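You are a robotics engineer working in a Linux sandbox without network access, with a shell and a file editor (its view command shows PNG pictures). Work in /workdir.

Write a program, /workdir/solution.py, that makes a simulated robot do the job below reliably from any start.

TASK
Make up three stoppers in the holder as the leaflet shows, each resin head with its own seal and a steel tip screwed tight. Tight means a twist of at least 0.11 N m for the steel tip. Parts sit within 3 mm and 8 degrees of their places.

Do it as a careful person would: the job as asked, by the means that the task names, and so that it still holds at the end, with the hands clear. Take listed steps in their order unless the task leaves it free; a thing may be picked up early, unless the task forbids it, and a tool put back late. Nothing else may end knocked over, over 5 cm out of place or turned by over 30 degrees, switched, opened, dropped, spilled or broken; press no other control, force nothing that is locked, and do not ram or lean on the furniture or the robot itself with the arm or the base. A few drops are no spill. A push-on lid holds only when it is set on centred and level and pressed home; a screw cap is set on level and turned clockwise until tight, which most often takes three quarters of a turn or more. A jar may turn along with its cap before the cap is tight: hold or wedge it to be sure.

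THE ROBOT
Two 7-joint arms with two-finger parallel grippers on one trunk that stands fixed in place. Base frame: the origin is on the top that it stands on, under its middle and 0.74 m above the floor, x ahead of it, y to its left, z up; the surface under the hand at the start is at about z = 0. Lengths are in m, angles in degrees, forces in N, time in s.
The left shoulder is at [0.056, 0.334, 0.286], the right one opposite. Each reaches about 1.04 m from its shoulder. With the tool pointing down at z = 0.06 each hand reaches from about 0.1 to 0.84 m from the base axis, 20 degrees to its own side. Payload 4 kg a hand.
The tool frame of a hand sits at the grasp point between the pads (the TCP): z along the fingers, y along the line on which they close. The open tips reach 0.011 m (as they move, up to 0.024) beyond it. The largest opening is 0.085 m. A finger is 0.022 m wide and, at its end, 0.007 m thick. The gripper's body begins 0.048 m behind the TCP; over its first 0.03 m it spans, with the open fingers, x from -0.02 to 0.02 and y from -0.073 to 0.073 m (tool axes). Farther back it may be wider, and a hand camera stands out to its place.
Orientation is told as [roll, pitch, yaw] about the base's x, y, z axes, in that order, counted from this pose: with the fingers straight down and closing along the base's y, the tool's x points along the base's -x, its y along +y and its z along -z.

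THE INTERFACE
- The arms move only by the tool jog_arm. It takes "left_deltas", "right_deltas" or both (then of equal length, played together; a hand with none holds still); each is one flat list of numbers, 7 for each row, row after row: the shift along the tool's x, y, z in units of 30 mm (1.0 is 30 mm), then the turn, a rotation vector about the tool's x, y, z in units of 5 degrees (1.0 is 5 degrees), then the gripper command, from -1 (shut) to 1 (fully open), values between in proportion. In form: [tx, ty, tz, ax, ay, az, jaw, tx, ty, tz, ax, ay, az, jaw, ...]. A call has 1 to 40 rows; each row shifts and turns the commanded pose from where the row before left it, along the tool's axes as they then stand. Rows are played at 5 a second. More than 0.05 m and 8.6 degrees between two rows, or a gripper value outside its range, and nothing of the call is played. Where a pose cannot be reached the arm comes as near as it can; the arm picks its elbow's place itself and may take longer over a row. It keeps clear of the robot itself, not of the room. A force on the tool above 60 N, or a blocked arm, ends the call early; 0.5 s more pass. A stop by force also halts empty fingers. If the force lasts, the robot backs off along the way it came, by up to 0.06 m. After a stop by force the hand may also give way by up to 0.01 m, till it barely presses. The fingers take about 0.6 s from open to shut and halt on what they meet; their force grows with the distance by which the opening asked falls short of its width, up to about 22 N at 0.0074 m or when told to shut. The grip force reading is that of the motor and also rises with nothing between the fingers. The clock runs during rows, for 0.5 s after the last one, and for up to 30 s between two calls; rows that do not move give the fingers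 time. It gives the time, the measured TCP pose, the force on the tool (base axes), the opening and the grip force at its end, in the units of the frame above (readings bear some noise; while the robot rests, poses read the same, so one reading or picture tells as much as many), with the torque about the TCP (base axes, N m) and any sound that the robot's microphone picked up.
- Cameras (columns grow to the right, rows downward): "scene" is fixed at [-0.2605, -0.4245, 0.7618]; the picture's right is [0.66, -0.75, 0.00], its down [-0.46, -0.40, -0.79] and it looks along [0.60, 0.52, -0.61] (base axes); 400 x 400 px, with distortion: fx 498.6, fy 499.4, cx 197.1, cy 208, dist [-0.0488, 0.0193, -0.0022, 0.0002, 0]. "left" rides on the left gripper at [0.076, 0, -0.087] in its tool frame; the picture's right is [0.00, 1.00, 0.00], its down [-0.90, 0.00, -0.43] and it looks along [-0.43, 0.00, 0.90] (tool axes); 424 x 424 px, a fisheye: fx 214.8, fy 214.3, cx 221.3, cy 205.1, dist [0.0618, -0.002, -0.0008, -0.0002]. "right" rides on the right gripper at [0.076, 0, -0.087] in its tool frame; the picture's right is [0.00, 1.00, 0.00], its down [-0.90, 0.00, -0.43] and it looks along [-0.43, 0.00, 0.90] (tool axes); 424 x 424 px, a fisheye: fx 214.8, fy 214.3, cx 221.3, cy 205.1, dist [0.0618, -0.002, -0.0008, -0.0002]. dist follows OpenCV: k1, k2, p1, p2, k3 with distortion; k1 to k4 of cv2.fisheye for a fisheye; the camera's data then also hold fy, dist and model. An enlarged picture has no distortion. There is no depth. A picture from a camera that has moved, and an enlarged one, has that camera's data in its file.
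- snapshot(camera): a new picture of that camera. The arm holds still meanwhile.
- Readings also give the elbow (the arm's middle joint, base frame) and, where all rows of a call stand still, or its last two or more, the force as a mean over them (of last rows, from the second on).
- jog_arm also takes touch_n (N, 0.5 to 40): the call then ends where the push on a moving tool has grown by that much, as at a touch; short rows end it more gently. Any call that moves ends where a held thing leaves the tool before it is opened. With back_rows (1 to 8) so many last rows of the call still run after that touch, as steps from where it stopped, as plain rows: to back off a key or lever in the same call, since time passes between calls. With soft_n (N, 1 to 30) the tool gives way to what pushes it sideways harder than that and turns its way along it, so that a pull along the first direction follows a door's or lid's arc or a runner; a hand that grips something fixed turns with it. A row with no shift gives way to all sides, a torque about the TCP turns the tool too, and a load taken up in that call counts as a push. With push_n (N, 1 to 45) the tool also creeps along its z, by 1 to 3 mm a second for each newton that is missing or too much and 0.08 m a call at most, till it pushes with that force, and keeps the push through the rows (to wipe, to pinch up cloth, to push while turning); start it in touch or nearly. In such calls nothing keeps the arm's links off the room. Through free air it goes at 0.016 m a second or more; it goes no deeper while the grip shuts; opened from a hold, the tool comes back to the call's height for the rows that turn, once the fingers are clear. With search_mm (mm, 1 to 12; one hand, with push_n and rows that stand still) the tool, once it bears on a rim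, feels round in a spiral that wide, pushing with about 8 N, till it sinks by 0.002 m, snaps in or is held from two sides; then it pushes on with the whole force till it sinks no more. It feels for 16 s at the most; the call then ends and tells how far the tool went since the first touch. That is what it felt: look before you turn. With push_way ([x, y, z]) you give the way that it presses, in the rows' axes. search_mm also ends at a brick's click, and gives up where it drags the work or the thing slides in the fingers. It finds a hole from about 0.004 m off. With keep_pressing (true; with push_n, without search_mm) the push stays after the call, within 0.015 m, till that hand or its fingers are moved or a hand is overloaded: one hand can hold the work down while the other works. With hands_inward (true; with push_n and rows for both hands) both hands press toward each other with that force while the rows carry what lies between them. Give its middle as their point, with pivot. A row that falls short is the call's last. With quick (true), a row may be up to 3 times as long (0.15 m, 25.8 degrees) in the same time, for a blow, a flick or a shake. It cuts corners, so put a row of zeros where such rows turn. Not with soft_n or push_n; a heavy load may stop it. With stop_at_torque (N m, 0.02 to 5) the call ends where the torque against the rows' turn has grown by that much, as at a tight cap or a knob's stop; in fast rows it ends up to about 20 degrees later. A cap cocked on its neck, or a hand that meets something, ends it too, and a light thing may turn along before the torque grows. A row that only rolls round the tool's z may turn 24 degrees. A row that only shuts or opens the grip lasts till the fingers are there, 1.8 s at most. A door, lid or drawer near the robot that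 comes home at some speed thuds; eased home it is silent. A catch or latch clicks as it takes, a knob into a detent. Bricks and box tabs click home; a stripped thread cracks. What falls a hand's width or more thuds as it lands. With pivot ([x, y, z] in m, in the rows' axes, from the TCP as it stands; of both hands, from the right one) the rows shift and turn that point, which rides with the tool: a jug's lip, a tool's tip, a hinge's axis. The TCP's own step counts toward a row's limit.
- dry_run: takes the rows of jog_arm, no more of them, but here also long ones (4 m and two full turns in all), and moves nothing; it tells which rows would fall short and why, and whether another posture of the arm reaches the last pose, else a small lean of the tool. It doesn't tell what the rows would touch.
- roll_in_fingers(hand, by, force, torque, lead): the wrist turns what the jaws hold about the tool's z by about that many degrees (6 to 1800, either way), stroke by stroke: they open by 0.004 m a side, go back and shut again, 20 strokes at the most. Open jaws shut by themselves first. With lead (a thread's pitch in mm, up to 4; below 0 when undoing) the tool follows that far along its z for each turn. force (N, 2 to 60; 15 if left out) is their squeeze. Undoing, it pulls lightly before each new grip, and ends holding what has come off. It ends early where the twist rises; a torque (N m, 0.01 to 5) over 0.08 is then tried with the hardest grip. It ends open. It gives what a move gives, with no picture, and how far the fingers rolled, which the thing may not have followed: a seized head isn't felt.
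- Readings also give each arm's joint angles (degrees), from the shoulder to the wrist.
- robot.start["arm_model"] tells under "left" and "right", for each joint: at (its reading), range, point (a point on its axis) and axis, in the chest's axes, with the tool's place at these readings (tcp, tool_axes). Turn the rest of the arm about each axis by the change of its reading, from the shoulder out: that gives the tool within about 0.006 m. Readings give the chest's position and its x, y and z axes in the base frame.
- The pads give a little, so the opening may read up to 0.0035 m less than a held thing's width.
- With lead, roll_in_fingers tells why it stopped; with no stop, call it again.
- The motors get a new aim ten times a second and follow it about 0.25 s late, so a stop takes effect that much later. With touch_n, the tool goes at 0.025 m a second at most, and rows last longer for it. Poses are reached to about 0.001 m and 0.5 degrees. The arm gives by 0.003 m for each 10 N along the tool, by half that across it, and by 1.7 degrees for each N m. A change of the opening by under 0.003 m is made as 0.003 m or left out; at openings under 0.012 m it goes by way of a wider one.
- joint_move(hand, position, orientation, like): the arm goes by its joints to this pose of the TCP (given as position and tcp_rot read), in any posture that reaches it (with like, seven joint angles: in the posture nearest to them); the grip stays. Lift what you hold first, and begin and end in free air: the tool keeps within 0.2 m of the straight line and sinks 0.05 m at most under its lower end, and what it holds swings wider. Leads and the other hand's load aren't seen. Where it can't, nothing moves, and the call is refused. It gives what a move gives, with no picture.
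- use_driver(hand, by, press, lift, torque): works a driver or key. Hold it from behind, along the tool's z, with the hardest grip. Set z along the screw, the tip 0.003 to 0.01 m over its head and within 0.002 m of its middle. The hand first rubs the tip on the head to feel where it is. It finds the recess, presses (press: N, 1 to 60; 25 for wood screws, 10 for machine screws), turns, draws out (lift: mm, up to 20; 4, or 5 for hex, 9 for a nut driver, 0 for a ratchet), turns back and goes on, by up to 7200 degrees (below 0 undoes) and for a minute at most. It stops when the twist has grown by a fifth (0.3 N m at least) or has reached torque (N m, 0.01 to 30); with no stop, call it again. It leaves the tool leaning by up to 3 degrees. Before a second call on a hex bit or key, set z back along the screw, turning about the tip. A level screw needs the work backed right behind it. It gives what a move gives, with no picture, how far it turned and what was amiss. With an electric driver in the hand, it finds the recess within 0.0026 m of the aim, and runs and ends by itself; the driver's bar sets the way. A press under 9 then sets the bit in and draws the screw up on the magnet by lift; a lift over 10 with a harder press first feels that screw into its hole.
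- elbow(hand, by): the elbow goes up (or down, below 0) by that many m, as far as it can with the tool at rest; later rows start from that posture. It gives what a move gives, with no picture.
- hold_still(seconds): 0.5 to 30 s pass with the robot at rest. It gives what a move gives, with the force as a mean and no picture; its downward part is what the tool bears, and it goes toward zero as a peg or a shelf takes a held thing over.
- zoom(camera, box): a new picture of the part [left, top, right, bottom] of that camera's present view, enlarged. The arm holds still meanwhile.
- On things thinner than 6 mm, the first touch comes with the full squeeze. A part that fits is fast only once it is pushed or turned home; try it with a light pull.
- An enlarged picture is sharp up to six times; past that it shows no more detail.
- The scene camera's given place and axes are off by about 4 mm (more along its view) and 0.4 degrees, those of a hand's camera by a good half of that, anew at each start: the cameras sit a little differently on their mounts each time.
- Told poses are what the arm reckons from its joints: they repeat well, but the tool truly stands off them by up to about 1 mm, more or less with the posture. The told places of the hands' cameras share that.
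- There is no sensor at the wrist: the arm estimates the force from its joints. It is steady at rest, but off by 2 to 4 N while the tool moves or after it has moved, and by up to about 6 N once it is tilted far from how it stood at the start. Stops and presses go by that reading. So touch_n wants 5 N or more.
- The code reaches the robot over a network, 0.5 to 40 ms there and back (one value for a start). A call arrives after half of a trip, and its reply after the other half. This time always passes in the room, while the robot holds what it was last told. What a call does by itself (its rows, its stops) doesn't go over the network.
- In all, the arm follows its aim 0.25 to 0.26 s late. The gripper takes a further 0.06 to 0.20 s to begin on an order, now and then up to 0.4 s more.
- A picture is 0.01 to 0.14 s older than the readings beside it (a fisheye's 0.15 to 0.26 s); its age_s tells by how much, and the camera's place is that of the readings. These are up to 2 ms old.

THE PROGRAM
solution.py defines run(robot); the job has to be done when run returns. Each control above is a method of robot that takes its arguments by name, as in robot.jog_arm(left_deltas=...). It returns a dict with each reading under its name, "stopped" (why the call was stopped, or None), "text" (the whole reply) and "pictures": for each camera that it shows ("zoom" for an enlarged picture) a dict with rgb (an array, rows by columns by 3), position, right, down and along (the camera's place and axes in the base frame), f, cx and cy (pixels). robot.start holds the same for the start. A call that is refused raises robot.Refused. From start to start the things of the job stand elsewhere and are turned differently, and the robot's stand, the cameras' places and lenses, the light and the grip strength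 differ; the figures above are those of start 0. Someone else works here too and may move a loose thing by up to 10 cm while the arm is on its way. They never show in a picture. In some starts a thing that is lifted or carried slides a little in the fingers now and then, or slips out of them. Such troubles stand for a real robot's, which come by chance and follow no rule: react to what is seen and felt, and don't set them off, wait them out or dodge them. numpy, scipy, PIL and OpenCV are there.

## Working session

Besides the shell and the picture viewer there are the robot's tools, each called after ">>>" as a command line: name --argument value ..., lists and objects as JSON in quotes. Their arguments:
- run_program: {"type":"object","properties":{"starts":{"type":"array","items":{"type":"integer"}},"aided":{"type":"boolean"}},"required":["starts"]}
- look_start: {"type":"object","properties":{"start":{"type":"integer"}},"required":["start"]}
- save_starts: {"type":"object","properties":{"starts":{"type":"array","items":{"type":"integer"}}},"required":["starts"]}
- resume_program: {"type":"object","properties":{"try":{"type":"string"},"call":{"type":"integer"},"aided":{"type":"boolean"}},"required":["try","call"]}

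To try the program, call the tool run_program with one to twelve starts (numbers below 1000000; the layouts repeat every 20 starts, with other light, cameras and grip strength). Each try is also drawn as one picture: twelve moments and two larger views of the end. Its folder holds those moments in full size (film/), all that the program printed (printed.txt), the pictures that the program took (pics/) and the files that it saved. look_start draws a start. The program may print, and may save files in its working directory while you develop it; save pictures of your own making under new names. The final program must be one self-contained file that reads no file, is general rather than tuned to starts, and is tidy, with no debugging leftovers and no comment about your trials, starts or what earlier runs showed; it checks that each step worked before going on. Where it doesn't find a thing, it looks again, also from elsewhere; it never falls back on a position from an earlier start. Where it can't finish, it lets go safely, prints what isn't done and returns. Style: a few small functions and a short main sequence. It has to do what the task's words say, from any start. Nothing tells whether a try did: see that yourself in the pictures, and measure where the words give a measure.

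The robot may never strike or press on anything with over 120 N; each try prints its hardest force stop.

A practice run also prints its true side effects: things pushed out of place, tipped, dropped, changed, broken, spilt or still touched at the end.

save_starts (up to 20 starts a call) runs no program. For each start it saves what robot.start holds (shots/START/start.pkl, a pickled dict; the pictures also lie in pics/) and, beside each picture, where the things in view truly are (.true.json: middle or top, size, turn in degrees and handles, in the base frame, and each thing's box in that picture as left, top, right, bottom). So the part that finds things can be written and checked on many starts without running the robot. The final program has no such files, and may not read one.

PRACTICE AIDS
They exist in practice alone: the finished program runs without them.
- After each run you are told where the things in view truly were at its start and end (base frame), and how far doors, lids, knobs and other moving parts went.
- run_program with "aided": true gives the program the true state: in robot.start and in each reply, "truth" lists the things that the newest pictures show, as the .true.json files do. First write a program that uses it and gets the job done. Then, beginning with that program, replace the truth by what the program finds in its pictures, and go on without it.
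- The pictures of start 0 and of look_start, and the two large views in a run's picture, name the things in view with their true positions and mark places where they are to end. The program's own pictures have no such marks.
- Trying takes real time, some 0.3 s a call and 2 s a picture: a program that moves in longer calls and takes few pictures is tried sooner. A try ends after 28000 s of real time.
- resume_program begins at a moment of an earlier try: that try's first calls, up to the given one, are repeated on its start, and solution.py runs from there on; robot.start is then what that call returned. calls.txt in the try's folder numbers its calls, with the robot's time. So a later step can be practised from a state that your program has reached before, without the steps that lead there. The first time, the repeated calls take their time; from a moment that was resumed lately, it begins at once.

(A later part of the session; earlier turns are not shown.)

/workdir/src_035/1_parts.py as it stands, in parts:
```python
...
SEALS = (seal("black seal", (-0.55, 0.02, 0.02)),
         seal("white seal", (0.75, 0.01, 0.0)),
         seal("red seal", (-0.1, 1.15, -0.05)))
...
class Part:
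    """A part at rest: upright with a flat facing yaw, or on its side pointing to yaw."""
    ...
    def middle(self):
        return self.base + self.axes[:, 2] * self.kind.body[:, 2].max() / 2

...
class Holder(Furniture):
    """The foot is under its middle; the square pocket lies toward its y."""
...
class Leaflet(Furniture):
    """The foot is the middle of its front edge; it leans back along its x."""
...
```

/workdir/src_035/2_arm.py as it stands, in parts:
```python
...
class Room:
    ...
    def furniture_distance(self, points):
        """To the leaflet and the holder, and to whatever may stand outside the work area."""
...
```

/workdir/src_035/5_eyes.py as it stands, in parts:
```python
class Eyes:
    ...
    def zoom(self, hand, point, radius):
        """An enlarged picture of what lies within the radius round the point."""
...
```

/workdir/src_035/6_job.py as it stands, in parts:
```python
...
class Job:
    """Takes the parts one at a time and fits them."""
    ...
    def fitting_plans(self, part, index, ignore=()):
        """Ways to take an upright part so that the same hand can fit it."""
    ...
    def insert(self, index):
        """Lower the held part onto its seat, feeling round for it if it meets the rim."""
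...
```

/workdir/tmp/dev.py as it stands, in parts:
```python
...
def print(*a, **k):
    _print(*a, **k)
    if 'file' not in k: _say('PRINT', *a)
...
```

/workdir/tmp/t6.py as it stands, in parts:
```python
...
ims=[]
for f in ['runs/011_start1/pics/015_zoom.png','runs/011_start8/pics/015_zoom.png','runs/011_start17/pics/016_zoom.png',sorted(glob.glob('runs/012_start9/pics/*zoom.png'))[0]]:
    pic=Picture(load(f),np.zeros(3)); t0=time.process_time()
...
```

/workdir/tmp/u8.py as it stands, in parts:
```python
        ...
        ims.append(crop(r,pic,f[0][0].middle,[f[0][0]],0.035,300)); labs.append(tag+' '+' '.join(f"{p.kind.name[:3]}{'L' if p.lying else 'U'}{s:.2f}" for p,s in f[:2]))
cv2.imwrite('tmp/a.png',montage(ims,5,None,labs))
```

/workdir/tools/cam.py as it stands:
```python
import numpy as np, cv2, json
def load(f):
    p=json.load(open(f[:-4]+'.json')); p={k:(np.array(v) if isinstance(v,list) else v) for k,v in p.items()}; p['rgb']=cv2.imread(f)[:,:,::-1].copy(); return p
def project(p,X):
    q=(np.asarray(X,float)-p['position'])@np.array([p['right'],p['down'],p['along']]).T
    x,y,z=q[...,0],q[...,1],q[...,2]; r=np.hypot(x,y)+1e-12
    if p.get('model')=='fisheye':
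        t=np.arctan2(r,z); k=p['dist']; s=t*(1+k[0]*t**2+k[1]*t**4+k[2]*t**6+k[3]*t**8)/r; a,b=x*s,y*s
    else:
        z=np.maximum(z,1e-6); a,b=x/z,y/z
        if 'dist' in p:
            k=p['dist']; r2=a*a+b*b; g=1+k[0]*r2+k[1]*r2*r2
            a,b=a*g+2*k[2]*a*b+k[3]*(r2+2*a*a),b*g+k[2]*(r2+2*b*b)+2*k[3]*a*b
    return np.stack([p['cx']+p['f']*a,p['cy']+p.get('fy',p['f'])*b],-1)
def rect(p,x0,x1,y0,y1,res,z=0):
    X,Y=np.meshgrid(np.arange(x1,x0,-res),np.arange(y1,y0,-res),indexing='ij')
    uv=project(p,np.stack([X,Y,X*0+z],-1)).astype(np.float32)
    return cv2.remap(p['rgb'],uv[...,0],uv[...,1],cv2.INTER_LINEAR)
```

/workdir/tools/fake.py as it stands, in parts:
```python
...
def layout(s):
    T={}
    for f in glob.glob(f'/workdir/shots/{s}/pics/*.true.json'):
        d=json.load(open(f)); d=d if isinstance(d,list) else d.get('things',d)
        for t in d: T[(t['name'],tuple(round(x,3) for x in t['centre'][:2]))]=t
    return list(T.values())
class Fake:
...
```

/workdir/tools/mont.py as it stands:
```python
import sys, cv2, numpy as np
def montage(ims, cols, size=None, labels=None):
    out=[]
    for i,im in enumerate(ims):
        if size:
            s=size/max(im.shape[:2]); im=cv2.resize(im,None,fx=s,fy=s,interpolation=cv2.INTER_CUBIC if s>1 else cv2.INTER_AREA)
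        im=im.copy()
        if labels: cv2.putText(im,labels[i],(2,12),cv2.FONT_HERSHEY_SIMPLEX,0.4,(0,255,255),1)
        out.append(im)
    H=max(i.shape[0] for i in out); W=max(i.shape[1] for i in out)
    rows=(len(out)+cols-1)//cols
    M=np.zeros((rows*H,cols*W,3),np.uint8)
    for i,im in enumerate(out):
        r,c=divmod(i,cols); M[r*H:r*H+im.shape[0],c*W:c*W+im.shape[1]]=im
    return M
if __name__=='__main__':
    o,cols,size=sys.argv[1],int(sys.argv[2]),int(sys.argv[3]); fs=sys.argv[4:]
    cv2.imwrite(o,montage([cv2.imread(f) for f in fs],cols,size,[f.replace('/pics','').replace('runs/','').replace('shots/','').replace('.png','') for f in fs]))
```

View /workdir/tmp/m.png

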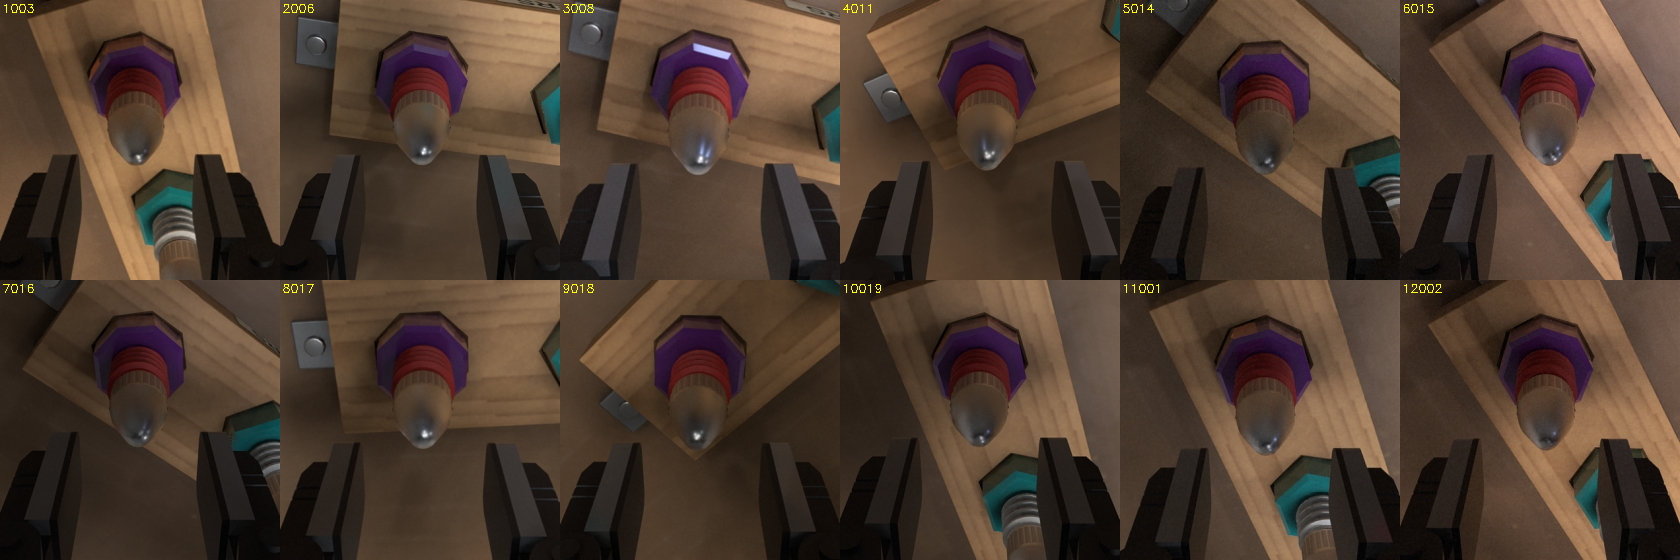

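>>> run_program --starts '[13000,14004,15005,16007,17009,18010,19012,20013,21008,22017,23018,24015]'

```text
start 13000: the program ran to its end; ended at 2306 s after 1513 calls; force stops 0; side effects: none; picture: runs/036_start13000/film.png
truly, at the start (base frame, m): square resin head middle [0.222, -0.009, 0.028], turned 30.0 degrees; ribbed seal middle [0.257, -0.366, 0.011], turned -1.0 degrees; six-sided resin head middle [0.284, 0.217, 0.028], turned 38.0 degrees; ribbed seal middle [0.412, -0.201, 0.011], turned 92.0 degrees; eight-sided resin head middle [0.399, 0.282, 0.028], turned -58.0 degrees; ribbed seal middle [0.535, -0.158, 0.011], turned -112.0 degrees; steel tip middle [0.423, -0.08, 0.009], turned -143.0 degrees; steel tip middle [0.211, 0.058, 0.009], turned 143.0 degrees; steel tip middle [0.335, -0.228, 0.009], turned -74.0 degrees; leaflet middle [0.591, 0.118, 0.133], turned -96.0 degrees; thumb nut middle [0.335, 0.42, 0.008], turned 90.0 degrees; pouring funnel middle [0.44, 0.46, 0.027], turned 90.0 degrees; funnel block middle [0.44, 0.46, 0.01], turned -90.0 degrees; thumb nut middle [0.265, 0.42, 0.008], turned 90.0 degrees; ball stopper pattern middle [0.345, 0.495, 0.022], turned -90.0 degrees; lid middle [0.665, -0.455, 0.173], turned -115.0 degrees
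truly, at the end (base frame, m): square resin head middle [0.32, 0.097, 0.043], turned 0.0 degrees; ribbed seal middle [0.296, -0.443, 0.011], turned -3.0 degrees; six-sided resin head middle [0.32, 0.025, 0.043], turned 30.0 degrees; ribbed seal middle [0.412, -0.201, 0.011], turned 92.0 degrees; eight-sided resin head middle [0.32, -0.047, 0.043], turned -46.0 degrees; ribbed seal middle [0.535, -0.158, 0.011], turned -112.0 degrees; steel tip middle [0.423, -0.08, 0.009], turned -143.0 degrees; steel tip middle [0.211, 0.058, 0.009], turned 143.0 degrees; steel tip middle [0.335, -0.228, 0.009], turned -74.0 degrees; faceted stopper pattern middle [0.265, 0.575, 0.023], turned -90.0 degrees; pointed stopper pattern middle [0.265, 0.495, 0.025], turned -90.0 degrees
Trying again: the black seal is no longer where it was.
Trying again: the black seal can't be taken where it lies.
Trying again: the black seal can't be taken where it lies.
Trying again: the black seal can't be taken where it lies.
Trying again: the black seal can't be taken where it lies.
Trying again: the black seal can't be taken where it lies.
Trying again: the black seal can't be taken where it lies.
Trying again: the black seal can't be taken where it lies.
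Trying again: the black seal can't be taken where it lies.
Trying again: the black seal can't be taken where it lies.
Trying again: the black seal can't be taken where it lies.
Trying again: the black seal can't be taken where it lies.
Trying again: the black seal can't be taken where it lies.
Trying again: the black seal can't be taken where it lies.
Trying again: the black seal can't be taken where it lies.
Stopping: the black seal could not be fitted. Not done: black seal in the square head's pocket; steel tip in the square head's pocket; white seal in the six-sided head's pocket; steel tip in the six-sided head's pocket; red seal in the eight-sided head's pocket; steel tip in the eight-sided head's pocket.

start 14004: the program ran to its end; ended at 1541 s after 753 calls; force stops 0; side effects: none; picture: runs/036_start14004/film.png
truly, at the start (base frame, m): square resin head middle [0.131, -0.059, 0.028], turned 70.0 degrees; ribbed seal middle [0.137, -0.349, 0.011], turned 59.0 degrees; six-sided resin head middle [0.308, 0.041, 0.028], turned -50.0 degrees; ribbed seal middle [0.342, -0.133, 0.011], turned 18.0 degrees; eight-sided resin head middle [0.132, 0.018, 0.028], turned -107.0 degrees; ribbed seal middle [0.143, -0.251, 0.011], turned -36.0 degrees; steel tip middle [0.311, -0.333, 0.009], turned -179.0 degrees; steel tip middle [0.069, -0.091, 0.009], turned 69.0 degrees; steel tip middle [0.339, -0.056, 0.009], turned -15.0 degrees; leaflet middle [0.52, -0.13, 0.133], turned -91.0 degrees; lid middle [0.565, -0.655, 0.173], turned -115.0 degrees; pouring funnel middle [0.34, 0.26, 0.027], turned 90.0 degrees; funnel block middle [0.34, 0.26, 0.01], turned -90.0 degrees; thumb nut middle [0.235, 0.22, 0.008], turned 90.0 degrees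; thumb nut middle [0.165, 0.22, 0.008], turned 90.0 degrees; spray can middle [0.565, -0.655, 0.089], turned -115.0 degrees
truly, at the end (base frame, m): square resin head middle [0.22, -0.103, 0.043], turned 91.0 degrees; ribbed seal middle [0.22, -0.103, 0.052], turned 29.0 degrees; six-sided resin head middle [0.22, -0.175, 0.043], turned -89.0 degrees; ribbed seal middle [0.22, -0.175, 0.052], turned 1.0 degrees; eight-sided resin head middle [0.22, -0.247, 0.043], turned -137.0 degrees; ribbed seal middle [0.22, -0.247, 0.052], turned -24.0 degrees; steel tip middle [0.22, -0.247, 0.078], turned -74.0 degrees; steel tip middle [0.22, -0.175, 0.078], turned 18.0 degrees; steel tip middle [0.22, -0.103, 0.078], turned 24.0 degrees; mould box base middle [0.22, 0.595, 0.049], turned -90.0 degrees; faceted stopper pattern middle [0.165, 0.375, 0.023], turned -90.0 degrees; pointed stopper pattern middle [0.165, 0.295, 0.025], turned -90.0 degrees; drum stopper pattern middle [0.245, 0.375, 0.02], turned -90.0 degrees
Trying again: the part slipped in the fingers.
Trying again: the six-sided head can't be taken where it lies.
Trying again: the six-sided head can't be taken where it lies.
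Trying again: the fingers met something beside the six-sided head.
Trying again: the six-sided head can't be taken where it lies.
Trying again: the six-sided head did not go down onto its seat.
Trying again: the part slipped in the fingers.
Trying again: the six-sided head is no longer where it was.
Trying again: the part slipped in the fingers.
All three stoppers are made up.

start 15005: the program ran to its end; ended at 811 s after 303 calls; force stops 0; side effects: none; picture: runs/036_start15005/film.png
truly, at the start (base frame, m): square resin head middle [0.427, 0.142, 0.028], turned 74.0 degrees; ribbed seal middle [0.389, -0.194, 0.011], turned -51.0 degrees; six-sided resin head middle [0.26, 0.17, 0.028], turned 120.0 degrees; ribbed seal middle [0.235, 0.015, 0.011], turned 157.0 degrees; eight-sided resin head middle [0.304, 0.243, 0.028], turned -154.0 degrees; ribbed seal middle [0.403, -0.077, 0.011], turned 66.0 degrees; steel tip middle [0.367, -0.129, 0.009], turned -116.0 degrees; steel tip middle [0.234, -0.049, 0.009], turned 141.0 degrees; steel tip middle [0.242, -0.196, 0.009], turned 72.0 degrees; leaflet middle [0.602, 0.015, 0.133], turned -92.0 degrees; pouring funnel middle [0.44, 0.46, 0.027], turned 90.0 degrees; funnel block middle [0.44, 0.46, 0.01], turned -90.0 degrees; thumb nut middle [0.335, 0.42, 0.008], turned 90.0 degrees; ball stopper pattern middle [0.345, 0.495, 0.022], turned -90.0 degrees; thumb nut middle [0.265, 0.42, 0.008], turned 90.0 degrees; locating dome middle [0.475, 0.54, 0.009], turned 90.0 degrees
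truly, at the end (base frame, m): square resin head middle [0.32, 0.097, 0.043], turned 88.0 degrees; ribbed seal middle [0.32, 0.097, 0.052], turned -7.0 degrees; six-sided resin head middle [0.32, 0.025, 0.043], turned 87.0 degrees; ribbed seal middle [0.32, 0.025, 0.052], turned 137.0 degrees; eight-sided resin head middle [0.32, -0.047, 0.043], turned 131.0 degrees; ribbed seal middle [0.32, -0.047, 0.052], turned 61.0 degrees; steel tip middle [0.32, 0.025, 0.078], turned 118.0 degrees; steel tip middle [0.32, 0.097, 0.078], turned 125.0 degrees; steel tip middle [0.32, -0.047, 0.078], turned 145.0 degrees; faceted stopper pattern middle [0.265, 0.575, 0.023], turned -90.0 degrees; pointed stopper pattern middle [0.265, 0.495, 0.025], turned -90.0 degrees
Trying again: the part slipped in the fingers.
All three stoppers are made up.

start 16007: the program ran to its end; ended at 902 s after 335 calls; force stops 0; side effects: none; picture: runs/036_start16007/film.png
truly, at the start (base frame, m): square resin head middle [0.364, 0.093, 0.028], turned 76.0 degrees; ribbed seal middle [0.176, 0.003, 0.011], turned 29.0 degrees; six-sided resin head middle [0.19, 0.197, 0.028], turned 59.0 degrees; ribbed seal middle [0.348, -0.081, 0.011], turned -3.0 degrees; eight-sided resin head middle [0.332, 0.213, 0.028], turned 127.0 degrees; ribbed seal middle [0.283, -0.205, 0.011], turned 27.0 degrees; steel tip middle [0.12, -0.062, 0.009], turned 13.0 degrees; steel tip middle [0.23, 0.253, 0.009], turned 136.0 degrees; steel tip middle [0.208, -0.182, 0.009], turned -7.0 degrees; leaflet middle [0.556, -0.026, 0.133], turned -86.0 degrees; pouring funnel middle [0.39, 0.41, 0.027], turned 90.0 degrees; funnel block middle [0.39, 0.41, 0.01], turned -90.0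 degrees; thumb nut middle [0.285, 0.37, 0.008], turned 90.0 degrees; locating dome middle [0.425, 0.49, 0.009], turned 90.0 degrees; ball stopper pattern middle [0.295, 0.445, 0.022], turned -90.0 degrees; locating dome middle [0.37, 0.49, 0.009], turned 90.0 degrees
truly, at the end (base frame, m): square resin head middle [0.27, 0.047, 0.043], turned 91.0 degrees; ribbed seal middle [0.271, 0.046, 0.052], turned 15.0 degrees; six-sided resin head middle [0.27, -0.025, 0.043], turned 28.0 degrees; ribbed seal middle [0.27, -0.025, 0.052], turned 4.0 degrees; eight-sided resin head middle [0.27, -0.097, 0.043], turned 131.0 degrees; ribbed seal middle [0.27, -0.097, 0.052], turned 25.0 degrees; steel tip middle [0.27, 0.047, 0.078], turned 80.0 degrees; steel tip middle [0.27, -0.097, 0.078], turned -107.0 degrees; steel tip middle [0.27, -0.025, 0.078], turned 67.0 degrees; faceted stopper pattern middle [0.215, 0.525, 0.023], turned -90.0 degrees; pointed stopper pattern middle [0.215, 0.445, 0.025], turned -90.0 degrees; thumb nut middle [0.215, 0.37, 0.008], turned 90.0 degrees; drum stopper pattern middle [0.295, 0.525, 0.02], turned -90.0 degrees
All three stoppers are made up.

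start 17009: the program ran to its end; ended at 1265 s after 513 calls; force stops 0; side effects: none; picture: runs/036_start17009/film.png
truly, at the start (base frame, m): square resin head middle [0.29, 0.176, 0.028], turned 62.0 degrees; ribbed seal middle [0.351, -0.159, 0.011], turned 70.0 degrees; six-sided resin head middle [0.401, 0.191, 0.028], turned -178.0 degrees; ribbed seal middle [0.168, 0.091, 0.011], turned 132.0 degrees; eight-sided resin head middle [0.147, -0.126, 0.028], turned -87.0 degrees; ribbed seal middle [0.238, -0.341, 0.011], turned 159.0 degrees; steel tip middle [0.409, -0.002, 0.009], turned -32.0 degrees; steel tip middle [0.379, -0.286, 0.009], turned -18.0 degrees; steel tip middle [0.398, -0.223, 0.009], turned 175.0 degrees; leaflet middle [0.564, -0.025, 0.133], turned -90.0 degrees; pouring funnel middle [0.39, 0.41, 0.027], turned 90.0 degrees; funnel block middle [0.39, 0.41, 0.01], turned -90.0 degrees; thumb nut middle [0.285, 0.37, 0.008], turned 90.0 degrees; ball stopper pattern middle [0.295, 0.445, 0.022], turned -90.0 degrees; thumb nut middle [0.215, 0.37, 0.008], turned 90.0 degrees; locating dome middle [0.425, 0.49, 0.009], turned 90.0 degrees
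truly, at the end (base frame, m): square resin head middle [0.27, 0.047, 0.043], turned 88.0 degrees; ribbed seal middle [0.27, 0.047, 0.052], turned 82.0 degrees; six-sided resin head middle [0.27, -0.025, 0.043], turned -153.0 degrees; ribbed seal middle [0.27, -0.025, 0.052], turned 75.0 degrees; eight-sided resin head middle [0.27, -0.097, 0.043], turned -94.0 degrees; ribbed seal middle [0.27, -0.097, 0.052], turned -145.0 degrees; steel tip middle [0.27, 0.047, 0.078], turned 84.0 degrees; steel tip middle [0.27, -0.097, 0.078], turned -174.0 degrees; steel tip middle [0.27, -0.025, 0.078], turned -101.0 degrees; faceted stopper pattern middle [0.215, 0.525, 0.023], turned -90.0 degrees; pointed stopper pattern middle [0.215, 0.445, 0.025], turned -90.0 degrees; thumb nut middle [0.215, 0.37, 0.008], turned 90.0 degrees; drum stopper pattern middle [0.295, 0.525, 0.02], turned -90.0 degrees
Trying again: the six-sided head is no longer where it was.
Trying again: the steel tip has left its stud.
Trying again: the steel tip has left its stud.
All three stoppers are made up.

start 18010: the program ran to its end; ended at 863 s after 320 calls; force stops 0; side effects: none; picture: runs/036_start18010/film.png
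truly, at the start (base frame, m): square resin head middle [0.375, -0.002, 0.028], turned -53.0 degrees; ribbed seal middle [0.26, -0.446, 0.011], turned -84.0 degrees; six-sided resin head middle [0.224, -0.046, 0.028], turned 156.0 degrees; ribbed seal middle [0.319, -0.352, 0.011], turned 18.0 degrees; eight-sided resin head middle [0.46, 0.041, 0.028], turned -100.0 degrees; ribbed seal middle [0.208, -0.209, 0.011], turned -152.0 degrees; steel tip middle [0.394, -0.059, 0.009], turned -44.0 degrees; steel tip middle [0.2, -0.164, 0.009], turned -70.0 degrees; steel tip middle [0.114, -0.195, 0.009], turned 117.0 degrees; leaflet middle [0.587, -0.273, 0.133], turned -82.0 degrees; pouring funnel middle [0.44, 0.26, 0.027], turned 90.0 degrees; funnel block middle [0.44, 0.26, 0.01], turned -90.0 degrees; thumb nut middle [0.335, 0.22, 0.008], turned 90.0 degrees; spray can middle [0.665, -0.655, 0.089], turned -115.0 degrees; ball stopper pattern middle [0.345, 0.295, 0.022], turned -90.0 degrees; thumb nut middle [0.265, 0.22, 0.008], turned 90.0 degrees
truly, at the end (base frame, m): square resin head middle [0.32, -0.103, 0.043], turned -89.0 degrees; ribbed seal middle [0.32, -0.103, 0.052], turned -85.0 degrees; six-sided resin head middle [0.32, -0.175, 0.043], turned 150.0 degrees; ribbed seal middle [0.32, -0.175, 0.052], turned 16.0 degrees; eight-sided resin head middle [0.32, -0.247, 0.043], turned 176.0 degrees; ribbed seal middle [0.32, -0.247, 0.052], turned -126.0 degrees; steel tip middle [0.32, -0.247, 0.078], turned -171.0 degrees; steel tip middle [0.32, -0.103, 0.078], turned 40.0 degrees; steel tip middle [0.32, -0.175, 0.078], turned 56.0 degrees
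All three stoppers are made up.

start 19012: the program ran to its end; ended at 874 s after 312 calls; force stops 0; side effects: none; picture: runs/036_start19012/film.png
truly, at the start (base frame, m): square resin head middle [0.425, -0.091, 0.028], turned -164.0 degrees; ribbed seal middle [0.248, -0.381, 0.011], turned 117.0 degrees; six-sided resin head middle [0.333, 0.128, 0.028], turned 83.0 degrees; ribbed seal middle [0.378, -0.446, 0.011], turned -7.0 degrees; eight-sided resin head middle [0.142, -0.133, 0.028], turned -173.0 degrees; ribbed seal middle [0.248, -0.219, 0.011], turned -129.0 degrees; steel tip middle [0.44, -0.035, 0.009], turned 138.0 degrees; steel tip middle [0.293, -0.312, 0.009], turned 69.0 degrees; steel tip middle [0.217, -0.266, 0.009], turned 161.0 degrees; leaflet middle [0.616, -0.195, 0.133], turned -90.0 degrees; lid middle [0.665, -0.605, 0.173], turned -115.0 degrees; pouring funnel middle [0.44, 0.31, 0.027], turned 90.0 degrees; spray can middle [0.665, -0.605, 0.089], turned -115.0 degrees; funnel block middle [0.44, 0.31, 0.01], turned -90.0 degrees; thumb nut middle [0.335, 0.27, 0.008], turned 90.0 degrees
truly, at the end (base frame, m): square resin head middle [0.32, -0.053, 0.043], turned 180.0 degrees; ribbed seal middle [0.32, -0.053, 0.052], turned 101.0 degrees; six-sided resin head middle [0.32, -0.125, 0.043], turned 27.0 degrees; ribbed seal middle [0.32, -0.125, 0.052], turned 47.0 degrees; eight-sided resin head middle [0.32, -0.197, 0.043], turned -138.0 degrees; ribbed seal middle [0.32, -0.196, 0.052], turned -133.0 degrees; steel tip middle [0.32, -0.053, 0.078], turned -91.0 degrees; steel tip middle [0.32, -0.197, 0.078], turned 172.0 degrees; steel tip middle [0.32, -0.125, 0.078], turned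 80.0 degrees; faceted stopper pattern middle [0.265, 0.425, 0.023], turned -90.0 degrees
Trying again: the part slipped in the fingers.
All three stoppers are made up.

start 20013: the program ran to its end; ended at 886 s after 319 calls; force stops 0; side effects: none; picture: runs/036_start20013/film.png
truly, at the start (base frame, m): square resin head middle [0.247, -0.301, 0.028], turned -152.0 degrees; ribbed seal middle [0.208, -0.137, 0.011], turned 48.0 degrees; six-sided resin head middle [0.449, -0.089, 0.028], turned -76.0 degrees; ribbed seal middle [0.27, -0.381, 0.011], turned -76.0 degrees; eight-sided resin head middle [0.22, -0.229, 0.028], turned 147.0 degrees; ribbed seal middle [0.477, -0.285, 0.011], turned -1.0 degrees; steel tip middle [0.333, -0.503, 0.009], turned -147.0 degrees; steel tip middle [0.411, -0.46, 0.009], turned 30.0 degrees; steel tip middle [0.203, -0.412, 0.009], turned -123.0 degrees; thumb nut middle [0.335, 0.17, 0.008], turned 90.0 degrees; thumb nut middle [0.265, 0.17, 0.008], turned 90.0 degrees; pouring funnel middle [0.44, 0.21, 0.027], turned 90.0 degrees; lid middle [0.665, -0.705, 0.173], turned -115.0 degrees; leaflet middle [0.615, -0.263, 0.133], turned -89.0 degrees; funnel block middle [0.44, 0.21, 0.01], turned -90.0 degrees; ball stopper pattern middle [0.345, 0.245, 0.022], turned -90.0 degrees
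truly, at the end (base frame, m): square resin head middle [0.32, -0.153, 0.043], turned 178.0 degrees; ribbed seal middle [0.32, -0.153, 0.052], turned 60.0 degrees; six-sided resin head middle [0.32, -0.225, 0.043], turned -93.0 degrees; ribbed seal middle [0.32, -0.225, 0.052], turned -50.0 degrees; eight-sided resin head middle [0.32, -0.297, 0.043], turned 131.0 degrees; ribbed seal middle [0.32, -0.297, 0.052], turned -3.0 degrees; steel tip middle [0.32, -0.297, 0.078], turned 82.0 degrees; steel tip middle [0.32, -0.225, 0.078], turned 147.0 degrees; steel tip middle [0.32, -0.153, 0.078], turned 102.0 degrees
All three stoppers are made up.

start 21008: the program ran to its end; ended at 988 s after 378 calls; force stops 0; side effects: none; picture: runs/036_start21008/film.png
truly, at the start (base frame, m): square resin head middle [0.263, 0.163, 0.028], turned 2.0 degrees; ribbed seal middle [0.099, -0.173, 0.011], turned -80.0 degrees; six-sided resin head middle [0.073, 0.087, 0.028], turned -119.0 degrees; ribbed seal middle [0.085, -0.121, 0.011], turned 112.0 degrees; eight-sided resin head middle [0.147, 0.109, 0.028], turned 138.0 degrees; ribbed seal middle [0.019, -0.087, 0.011], turned 131.0 degrees; steel tip middle [0.076, -0.059, 0.009], turned 3.0 degrees; steel tip middle [0.165, -0.041, 0.009], turned 84.0 degrees; steel tip middle [0.298, -0.166, 0.009], turned -133.0 degrees; leaflet middle [0.466, -0.136, 0.133], turned -77.0 degrees; pouring funnel middle [0.34, 0.36, 0.027], turned 90.0 degrees; funnel block middle [0.34, 0.36, 0.01], turned -90.0 degrees; locating dome middle [0.375, 0.44, 0.009], turned 90.0 degrees; locating dome middle [0.32, 0.44, 0.009], turned 90.0 degrees; thumb nut middle [0.235, 0.32, 0.008], turned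 90.0 degrees; ball stopper pattern middle [0.245, 0.395, 0.022], turned -90.0 degrees
truly, at the end (base frame, m): square resin head middle [0.22, -0.003, 0.043], turned -2.0 degrees; ribbed seal middle [0.22, -0.003, 0.052], turned -65.0 degrees; six-sided resin head middle [0.22, -0.075, 0.043], turned -153.0 degrees; ribbed seal middle [0.22, -0.075, 0.052], turned 136.0 degrees; eight-sided resin head middle [0.22, -0.147, 0.043], turned 176.0 degrees; ribbed seal middle [0.22, -0.147, 0.052], turned 140.0 degrees; steel tip middle [0.22, -0.147, 0.078], turned -40.0 degrees; steel tip middle [0.22, -0.075, 0.078], turned 19.0 degrees; steel tip middle [0.22, -0.003, 0.078], turned 12.0 degrees; faceted stopper pattern middle [0.165, 0.475, 0.023], turned -90.0 degrees; pointed stopper pattern middle [0.165, 0.395, 0.025], turned -90.0 degrees; mould box base middle [0.22, 0.695, 0.049], turned -90.0 degrees; drum stopper pattern middle [0.245, 0.475, 0.02], turned -90.0 degrees; thumb nut middle [0.165, 0.32, 0.008], turned 90.0 degrees; ball stopper pattern middle [0.245, 0.395, 0.022], turned -90.0 degrees
Trying again: no posture reaches the place.
All three stoppers are made up.

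start 22017: the program ran to its end; ended at 1015 s after 389 calls; force stops 0; side effects: none; picture: runs/036_start22017/film.png
truly, at the start (base frame, m): square resin head middle [0.083, -0.107, 0.028], turned -3.0 degrees; ribbed seal middle [0.393, -0.381, 0.011], turned -2.0 degrees; six-sided resin head middle [0.258, 0.016, 0.028], turned 157.0 degrees; ribbed seal middle [0.138, -0.362, 0.011], turned -25.0 degrees; eight-sided resin head middle [0.361, -0.038, 0.028], turned 26.0 degrees; ribbed seal middle [0.34, -0.285, 0.011], turned 131.0 degrees; steel tip middle [0.342, -0.39, 0.009], turned 98.0 degrees; steel tip middle [0.394, -0.436, 0.009], turned 27.0 degrees; steel tip middle [0.414, -0.281, 0.009], turned 108.0 degrees; lid middle [0.615, -0.755, 0.173], turned -115.0 degrees; spray can middle [0.615, -0.755, 0.089], turned -115.0 degrees; pouring funnel middle [0.39, 0.16, 0.027], turned 90.0 degrees; thumb nut middle [0.285, 0.12, 0.008], turned 90.0 degrees; funnel block middle [0.39, 0.16, 0.01], turned -90.0 degrees; leaflet middle [0.564, -0.275, 0.133], turned -90.0 degrees; thumb nut middle [0.215, 0.12, 0.008], turned 90.0 degrees
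truly, at the end (base frame, m): square resin head middle [0.27, -0.203, 0.043], turned -2.0 degrees; ribbed seal middle [0.27, -0.203, 0.052], turned -23.0 degrees; six-sided resin head middle [0.27, -0.275, 0.043], turned 147.0 degrees; ribbed seal middle [0.27, -0.275, 0.052], turned -75.0 degrees; eight-sided resin head middle [0.27, -0.347, 0.043], turned 41.0 degrees; ribbed seal middle [0.27, -0.347, 0.052], turned 146.0 degrees; steel tip middle [0.27, -0.347, 0.078], turned -91.0 degrees; steel tip middle [0.27, -0.275, 0.078], turned 28.0 degrees; steel tip middle [0.27, -0.203, 0.078], turned 45.0 degrees; mould box base middle [0.27, 0.495, 0.049], turned -90.0 degrees
All three stoppers are made up.

start 23018: the program ran to its end; ended at 1051 s after 402 calls; force stops 0; side effects: none; picture: runs/036_start23018/film.png
truly, at the start (base frame, m): square resin head middle [0.085, 0.017, 0.028], turned 87.0 degrees; ribbed seal middle [0.332, -0.434, 0.011], turned -165.0 degrees; six-sided resin head middle [0.125, -0.196, 0.028], turned 12.0 degrees; ribbed seal middle [0.382, -0.368, 0.011], turned 113.0 degrees; eight-sided resin head middle [0.424, 0.095, 0.028], turned -167.0 degrees; ribbed seal middle [0.255, -0.376, 0.011], turned -79.0 degrees; steel tip middle [0.363, -0.105, 0.009], turned 145.0 degrees; steel tip middle [0.045, -0.178, 0.009], turned -132.0 degrees; steel tip middle [0.281, -0.457, 0.009], turned 101.0 degrees; lid middle [0.615, -0.655, 0.173], turned -115.0 degrees; leaflet middle [0.563, -0.16, 0.133], turned -90.0 degrees; spray can middle [0.615, -0.655, 0.089], turned -115.0 degrees; gloss paint tin middle [0.585, -0.775, 0.059], turned -80.0 degrees
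truly, at the end (base frame, m): square resin head middle [0.27, -0.103, 0.043], turned 88.0 degrees; ribbed seal middle [0.27, -0.103, 0.052], turned -108.0 degrees; six-sided resin head middle [0.27, -0.175, 0.043], turned 27.0 degrees; ribbed seal middle [0.27, -0.175, 0.052], turned 88.0 degrees; eight-sided resin head middle [0.27, -0.247, 0.043], turned 176.0 degrees; ribbed seal middle [0.271, -0.247, 0.052], turned -99.0 degrees; steel tip middle [0.27, -0.103, 0.078], turned -103.0 degrees; steel tip middle [0.27, -0.175, 0.078], turned -170.0 degrees; steel tip middle [0.27, -0.247, 0.078], turned 75.0 degrees; faceted stopper pattern middle [0.215, 0.375, 0.023], turned -90.0 degrees; mould box base middle [0.27, 0.595, 0.049], turned -90.0 degrees
Trying again: the part slipped in the fingers.
Trying again: the part slipped in the fingers.
Trying again: the part slipped in the fingers.
All three stoppers are made up.

start 24015: the program ran to its end; ended at 865 s after 311 calls; force stops 0; side effects: none; picture: runs/036_start24015/film.png
truly, at the start (base frame, m): square resin head middle [0.156, 0.088, 0.028], turned 95.0 degrees; ribbed seal middle [0.127, 0.006, 0.011], turned -93.0 degrees; six-sided resin head middle [0.213, 0.167, 0.028], turned -5.0 degrees; ribbed seal middle [0.131, -0.076, 0.011], turned 70.0 degrees; eight-sided resin head middle [0.382, 0.106, 0.028], turned 102.0 degrees; ribbed seal middle [0.089, -0.171, 0.011], turned 78.0 degrees; steel tip middle [0.258, -0.263, 0.009], turned 54.0 degrees; steel tip middle [0.223, 0.085, 0.009], turned 174.0 degrees; steel tip middle [0.474, 0.072, 0.009], turned 64.0 degrees; leaflet middle [0.507, -0.195, 0.133], turned -87.0 degrees; pouring funnel middle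 [0.39, 0.36, 0.027], turned 90.0 degrees; funnel block middle [0.39, 0.36, 0.01], turned -90.0 degrees; locating dome middle [0.425, 0.44, 0.009], turned 90.0 degrees; thumb nut middle [0.285, 0.32, 0.008], turned 90.0 degrees; ball stopper pattern middle [0.295, 0.395, 0.022], turned -90.0 degrees; locating dome middle [0.37, 0.44, 0.009], turned 90.0 degrees
truly, at the end (base frame, m): square resin head middle [0.27, -0.003, 0.043], turned 88.0 degrees; ribbed seal middle [0.27, -0.003, 0.052], turned -127.0 degrees; six-sided resin head middle [0.27, -0.075, 0.043], turned -31.0 degrees; ribbed seal middle [0.27, -0.075, 0.052], turned 23.0 degrees; eight-sided resin head middle [0.27, -0.147, 0.043], turned 131.0 degrees; ribbed seal middle [0.27, -0.147, 0.052], turned 104.0 degrees; steel tip middle [0.27, -0.075, 0.078], turned 98.0 degrees; steel tip middle [0.27, -0.003, 0.078], turned -112.0 degrees; steel tip middle [0.27, -0.147, 0.078], turned -175.0 degrees; faceted stopper pattern middle [0.215, 0.475, 0.023], turned -90.0 degrees; pointed stopper pattern middle [0.215, 0.395, 0.025], turned -90.0 degrees; mould box base middle [0.27, 0.695, 0.049], turned -90.0 degrees
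All three stoppers are made up.
```

```bash
cd /workdir
cat tools/data.py | head -20; python3 - <<'E'
import sys; sys.path.insert(0,'tools')
from fake import *
O={};P=[]
for n in range(20):
    T=layout(n); fb=[t for t in T if t['name']=='funnel block']; c=np.array(fb[0]['centre'][:2])-[0.12,0.435] if fb else np.array([0.22,-0.225])
    for t in T:
        r=np.round(np.array(t['centre'][:2])-c,3)
        if any(k in t['name'] for k in ('resin head','seal','steel tip')): P.append((*r,n))
        elif t['name']=='leaflet': O.setdefault('leaflet',[]).append((*r.tolist(),t['yaw']))
        else: O[(t['name'],*np.round(r,2).tolist())]=(t['size'],t['yaw'])
for k,v in O.items(): print(k,v)
P=np.array(P); print(P.min(0),P.max(0)); 
for a in (0,1): print(P[np.argsort(P[:,a])[:6]].tolist(),P[np.argsort(P[:,a])[-6:]].tolist())
# the failing case
n=0;robot=Fake(n);job=Job(robot);room=job.room;room.holder=Holder(np.array([.32,.025,0]),0.);room.leaflet=Leaflet(np.array([.495,.128,0]),-6.)
p=Part(SEALS[0],np.array([.296,-.443,0]));room.loose=[p]
print('plans',len(job.fitting_plans(p,0)),'keep-out distance at the seal',room.furniture_distance(p.middle[None]))
E
```

```text
import json,glob,numpy as np,cv2,sys
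sys.path.insert(0,'/workdir/tools')
from cam import load
from mont import montage
def source(*names):
    g={'__name__':'sol'}; import types; m=types.ModuleType('sol'); sys.modules['sol']=m
    exec(''.join(open(f).read() for f in sorted(glob.glob('/workdir/src/*.py')) if not names or f.split('/')[-1][0] in names),m.__dict__); return {k:v for k,v in m.__dict__.items() if not k.startswith("__")}
def shots(runs):
    for r in runs:
        d=json.load(open(r+'/log.json'))
        for f,l in zip(sorted(glob.glob(r+'/pics/*zoom.png')),d['log']):
            yield r,f,l,d
leaflet [(0.271, 0.093, -96.0), (0.287, 0.118, -93.0), (0.295, -0.013, -90.0), (0.298, -0.028, -91.0), (0.3, 0.045, -91.0), (0.282, -0.01, -92.0), (0.292, 0.027, -92.0), (0.286, -0.001, -86.0), (0.246, -0.061, -77.0), (0.294, 0.0, -90.0), (0.267, -0.098, -82.0), (0.29, 0.003, -89.0), (0.296, -0.07, -90.0), (0.295, -0.038, -89.0), (0.279, -0.049, -96.0), (0.237, -0.12, -87.0), (0.298, -0.016, -90.0), (0.294, 0.0, -90.0), (0.293, 0.015, -90.0), (0.264, -0.116, -85.0)]
('pouring funnel', 0.12, 0.44) ([0.042, 0.042, 0.042], 90.0)
('funnel block', 0.12, 0.44) ([0.06, 0.06, 0.02], -90.0)
('thumb nut', 0.02, 0.4) ([0.027, 0.027, 0.015], 90.0)
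('ball stopper pattern', 0.02, 0.47) ([0.028, 0.026, 0.045], -90.0)
('thumb nut', -0.06, 0.4) ([0.027, 0.027, 0.015], 90.0)
('locating dome', 0.16, 0.52) ([0.014, 0.014, 0.018], 90.0)
('lid', 0.34, -0.48) ([0.066, 0.066, 0.051], -115.0)
('spray can', 0.34, -0.48) ([0.066, 0.066, 0.179], -115.0)
('gloss paint tin', 0.32, -0.6) ([0.108, 0.108, 0.118], -80.0)
('pointed stopper pattern', -0.06, 0.47) ([0.027, 0.026, 0.05], -90.0)
('locating dome', 0.1, 0.52) ([0.014, 0.014, 0.018], 90.0)
('locating dome', 0.16, 0.57) ([0.014, 0.014, 0.018], 90.0)
[-0.225 -0.391  0.   ] [ 0.215  0.34  19.   ]
[[-0.225, -0.003, 18.0], [-0.206, -0.02, 10.0], [-0.189, -0.262, 14.0], [-0.187, 0.168, 17.0], [-0.185, 0.192, 18.0], [-0.181, -0.096, 15.0]] [[0.151, 0.282, 11.0], [0.152, -0.134, 11.0], [0.154, 0.27, 18.0], [0.157, -0.06, 13.0], [0.204, 0.147, 15.0], [0.215, -0.183, 0.0]]
[[-0.063, -0.391, 0.0], [-0.096, -0.351, 16.0], [0.058, -0.321, 12.0], [-0.032, -0.316, 9.0], [-0.122, -0.296, 11.0], [0.011, -0.282, 18.0]] [[-0.012, 0.291, 17.0], [0.012, 0.294, 16.0], [-0.027, 0.301, 14.0], [0.137, 0.316, 1.0], [0.035, 0.331, 19.0], [0.079, 0.34, 2.0]]
plans 0 keep-out distance at the seal [-0.018]
```

```bash
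cd /workdir; python3 tools/mont.py tmp/m.png 3 560 runs/036_start13000/pics/$(ls runs/036_start13000/pics | grep zoom.png | sort -n | head -1) runs/036_start20013/pics/$(ls runs/036_start20013/pics | grep zoom.png | sort -n | head -1) runs/036_start13000/film/11_*.png
```

```text
(no output)
```

View /workdir/tmp/m.png

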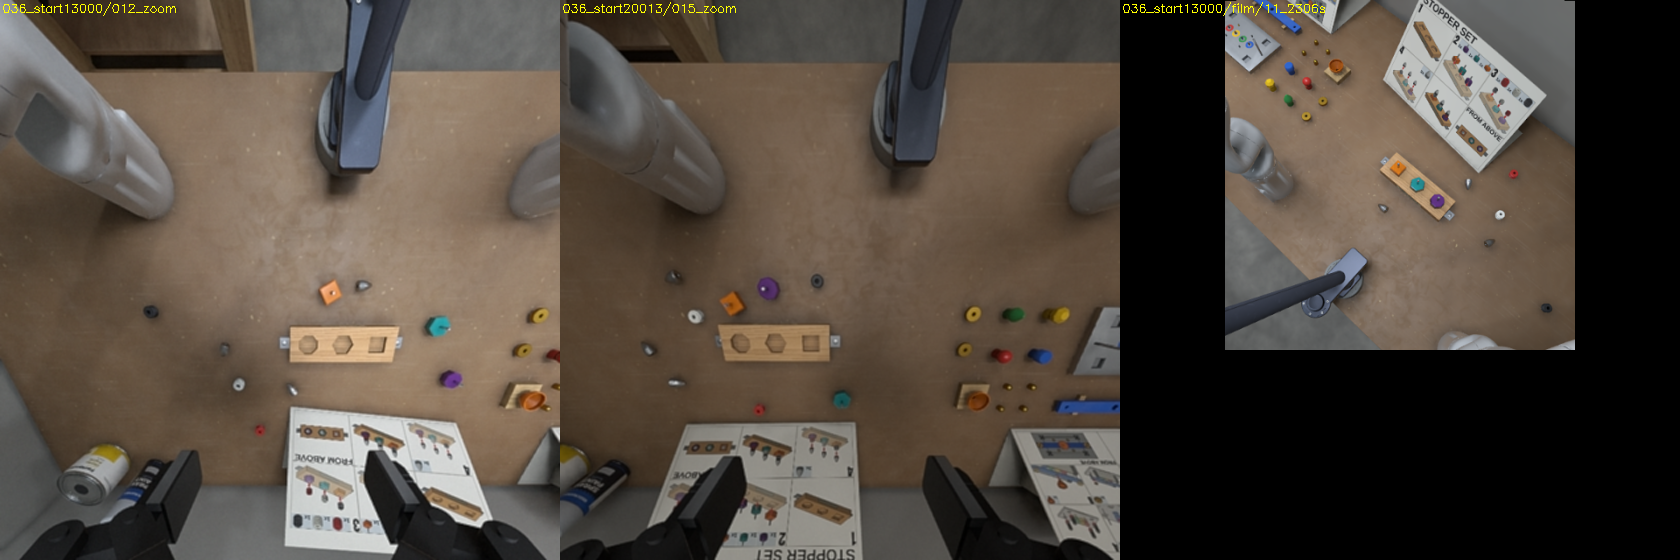

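```bash
cd /workdir; cat tools/ed.py; python3 - <<'E'
import sys,glob; sys.path.insert(0,'tools')
from cam import *
# where the second leaflet and the mould box begin, seen from above in the holder's frame
f=sorted(glob.glob('runs/036_start20013/pics/*zoom.png'))[0]; p=load(f); h=np.array([0.32,-0.225])
im=rect(p,h[0]-0.3,h[0]+0.5,h[1]-0.5,h[1]+0.8,0.00125)[:,:,::-1].copy()
for y in np.arange(-0.5,0.81,0.1):
    c=int((0.8-y)/0.00125); cv2.line(im,(c,0),(c,640),(0,255,255),1); cv2.putText(im,f'{y:.1f}',(c+2,630),0,0.4,(0,255,255))
for x in np.arange(-0.3,0.51,0.1):
    r=int((0.5-x)/0.00125); cv2.line(im,(0,r),(1040,r),(0,255,255),1); cv2.putText(im,f'{x:.1f}',(2,r-2),0,0.4,(0,255,255))
cv2.imwrite('tmp/a.png',im)
E
grep -n -E "roll_in" runs/036_start17009/calls.txt | tr '\n' ';'; echo; ls runs/036_start17009/pics | grep zoom.png | sed 's/_zoom.png//' | tr '\n' ' '
```

```text
def sub(path, old, new):
    s=open(path).read(); assert s.count(old)==1,(path,old[:60],s.count(old)); open(path,'w').write(s.replace(old,new))
def between(path,a,b,new):
    s=open(path).read(); i=s.index(a); j=s.index(b,i) if b else len(s); open(path,'w').write(s[:i]+new+s[j:])
P,A,M,V,EY,J=('src/1_parts.py','src/2_arm.py','src/3_motion.py','src/4_vision.py','src/5_eyes.py','src/6_job.py')
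230:230 459.3 s roll_in_fingers;231:231 486.4 s roll_in_fingers;234:234 502.5 s roll_in_fingers;273:273 607.2 s roll_in_fingers;415:415 910.8 s roll_in_fingers;416:416 947.8 s roll_in_fingers;419:419 956.9 s roll_in_fingers;464:464 1079.4 s roll_in_fingers;502:502 1208.3 s roll_in_fingers;503:503 1242.6 s roll_in_fingers;506:506 1251.7 s roll_in_fingers;
013 027 032 040 056 065 070 074 075 076 077 078 079 083 084 085 086 087 091 092 093 098 109 114 118 119 120 124 140 145 158 163 174 178 189 203 216 221 240 260 278 285 306 323 326 327 331 335 338 341 342 349 352 353 357 365 366 371 377 381 386 392 393 400 401 408 412 415 436 457 475 481 508 524 525 530 549 566 
```

View /workdir/tmp/a.png

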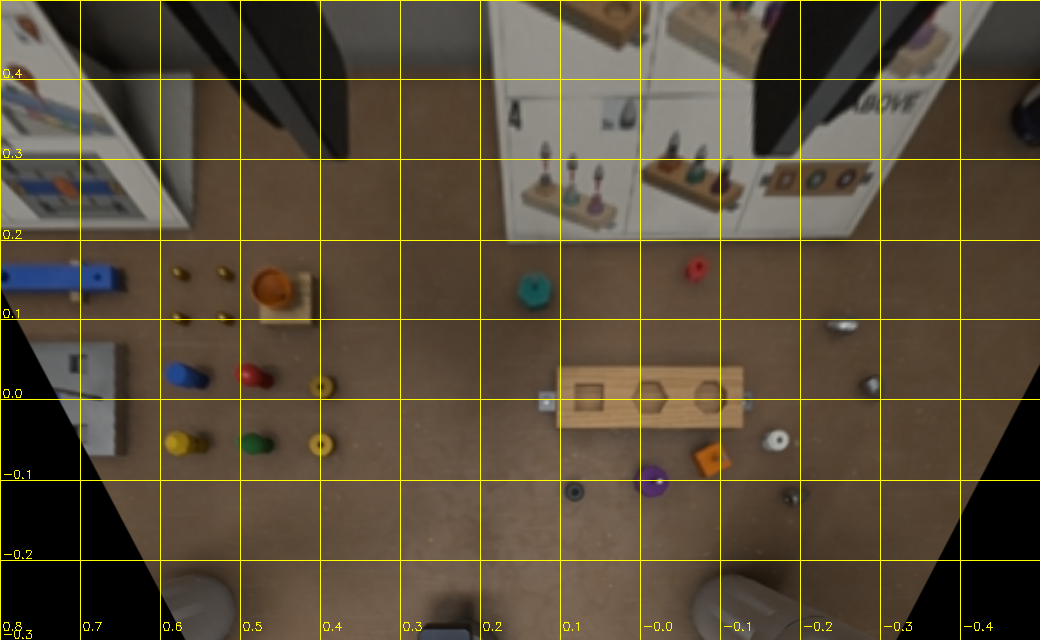

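```bash
cd /workdir; R=runs/036_start17009; sed -n '262,282p;455,470p' $R/calls.txt | tr '\n' ';'; python3 tools/mont.py tmp/m.png 6 300 $(for n in 260 278 285 306 323 326 327 331 408 412 415 436 457 475 481 508 524 525; do echo $R/pics/${n}_zoom.png; done)
```

```text
262 557.1 s jog_arm;263 557.1 s zoom;264 561.8 s jog_arm;265 562.7 s jog_arm;266 564.8 s jog_arm;267 566.8 s joint_move;268 569.4 s joint_move;269 569.4 s dry_run;270 572.8 s jog_arm;271 573.9 s jog_arm;272 587.0 s jog_arm;273 607.2 s roll_in_fingers;274 608.1 s jog_arm;275 609.8 s jog_arm;276 611.8 s joint_move;277 612.8 s hold_still;278 612.8 s zoom;279 615.6 s joint_move;280 616.6 s hold_still;281 616.6 s zoom;282 616.9 s zoom;455 1031.7 s jog_arm;456 1032.8 s jog_arm;457 1034.9 s jog_arm;458 1037.4 s joint_move;459 1039.8 s joint_move;460 1039.8 s dry_run;461 1043.3 s jog_arm;462 1044.4 s jog_arm;463 1059.4 s jog_arm;464 1079.4 s roll_in_fingers;465 1080.3 s jog_arm;466 1082.0 s jog_arm;467 1083.8 s joint_move;468 1084.8 s hold_still;469 1084.8 s zoom;470 1085.1 s zoom;
```

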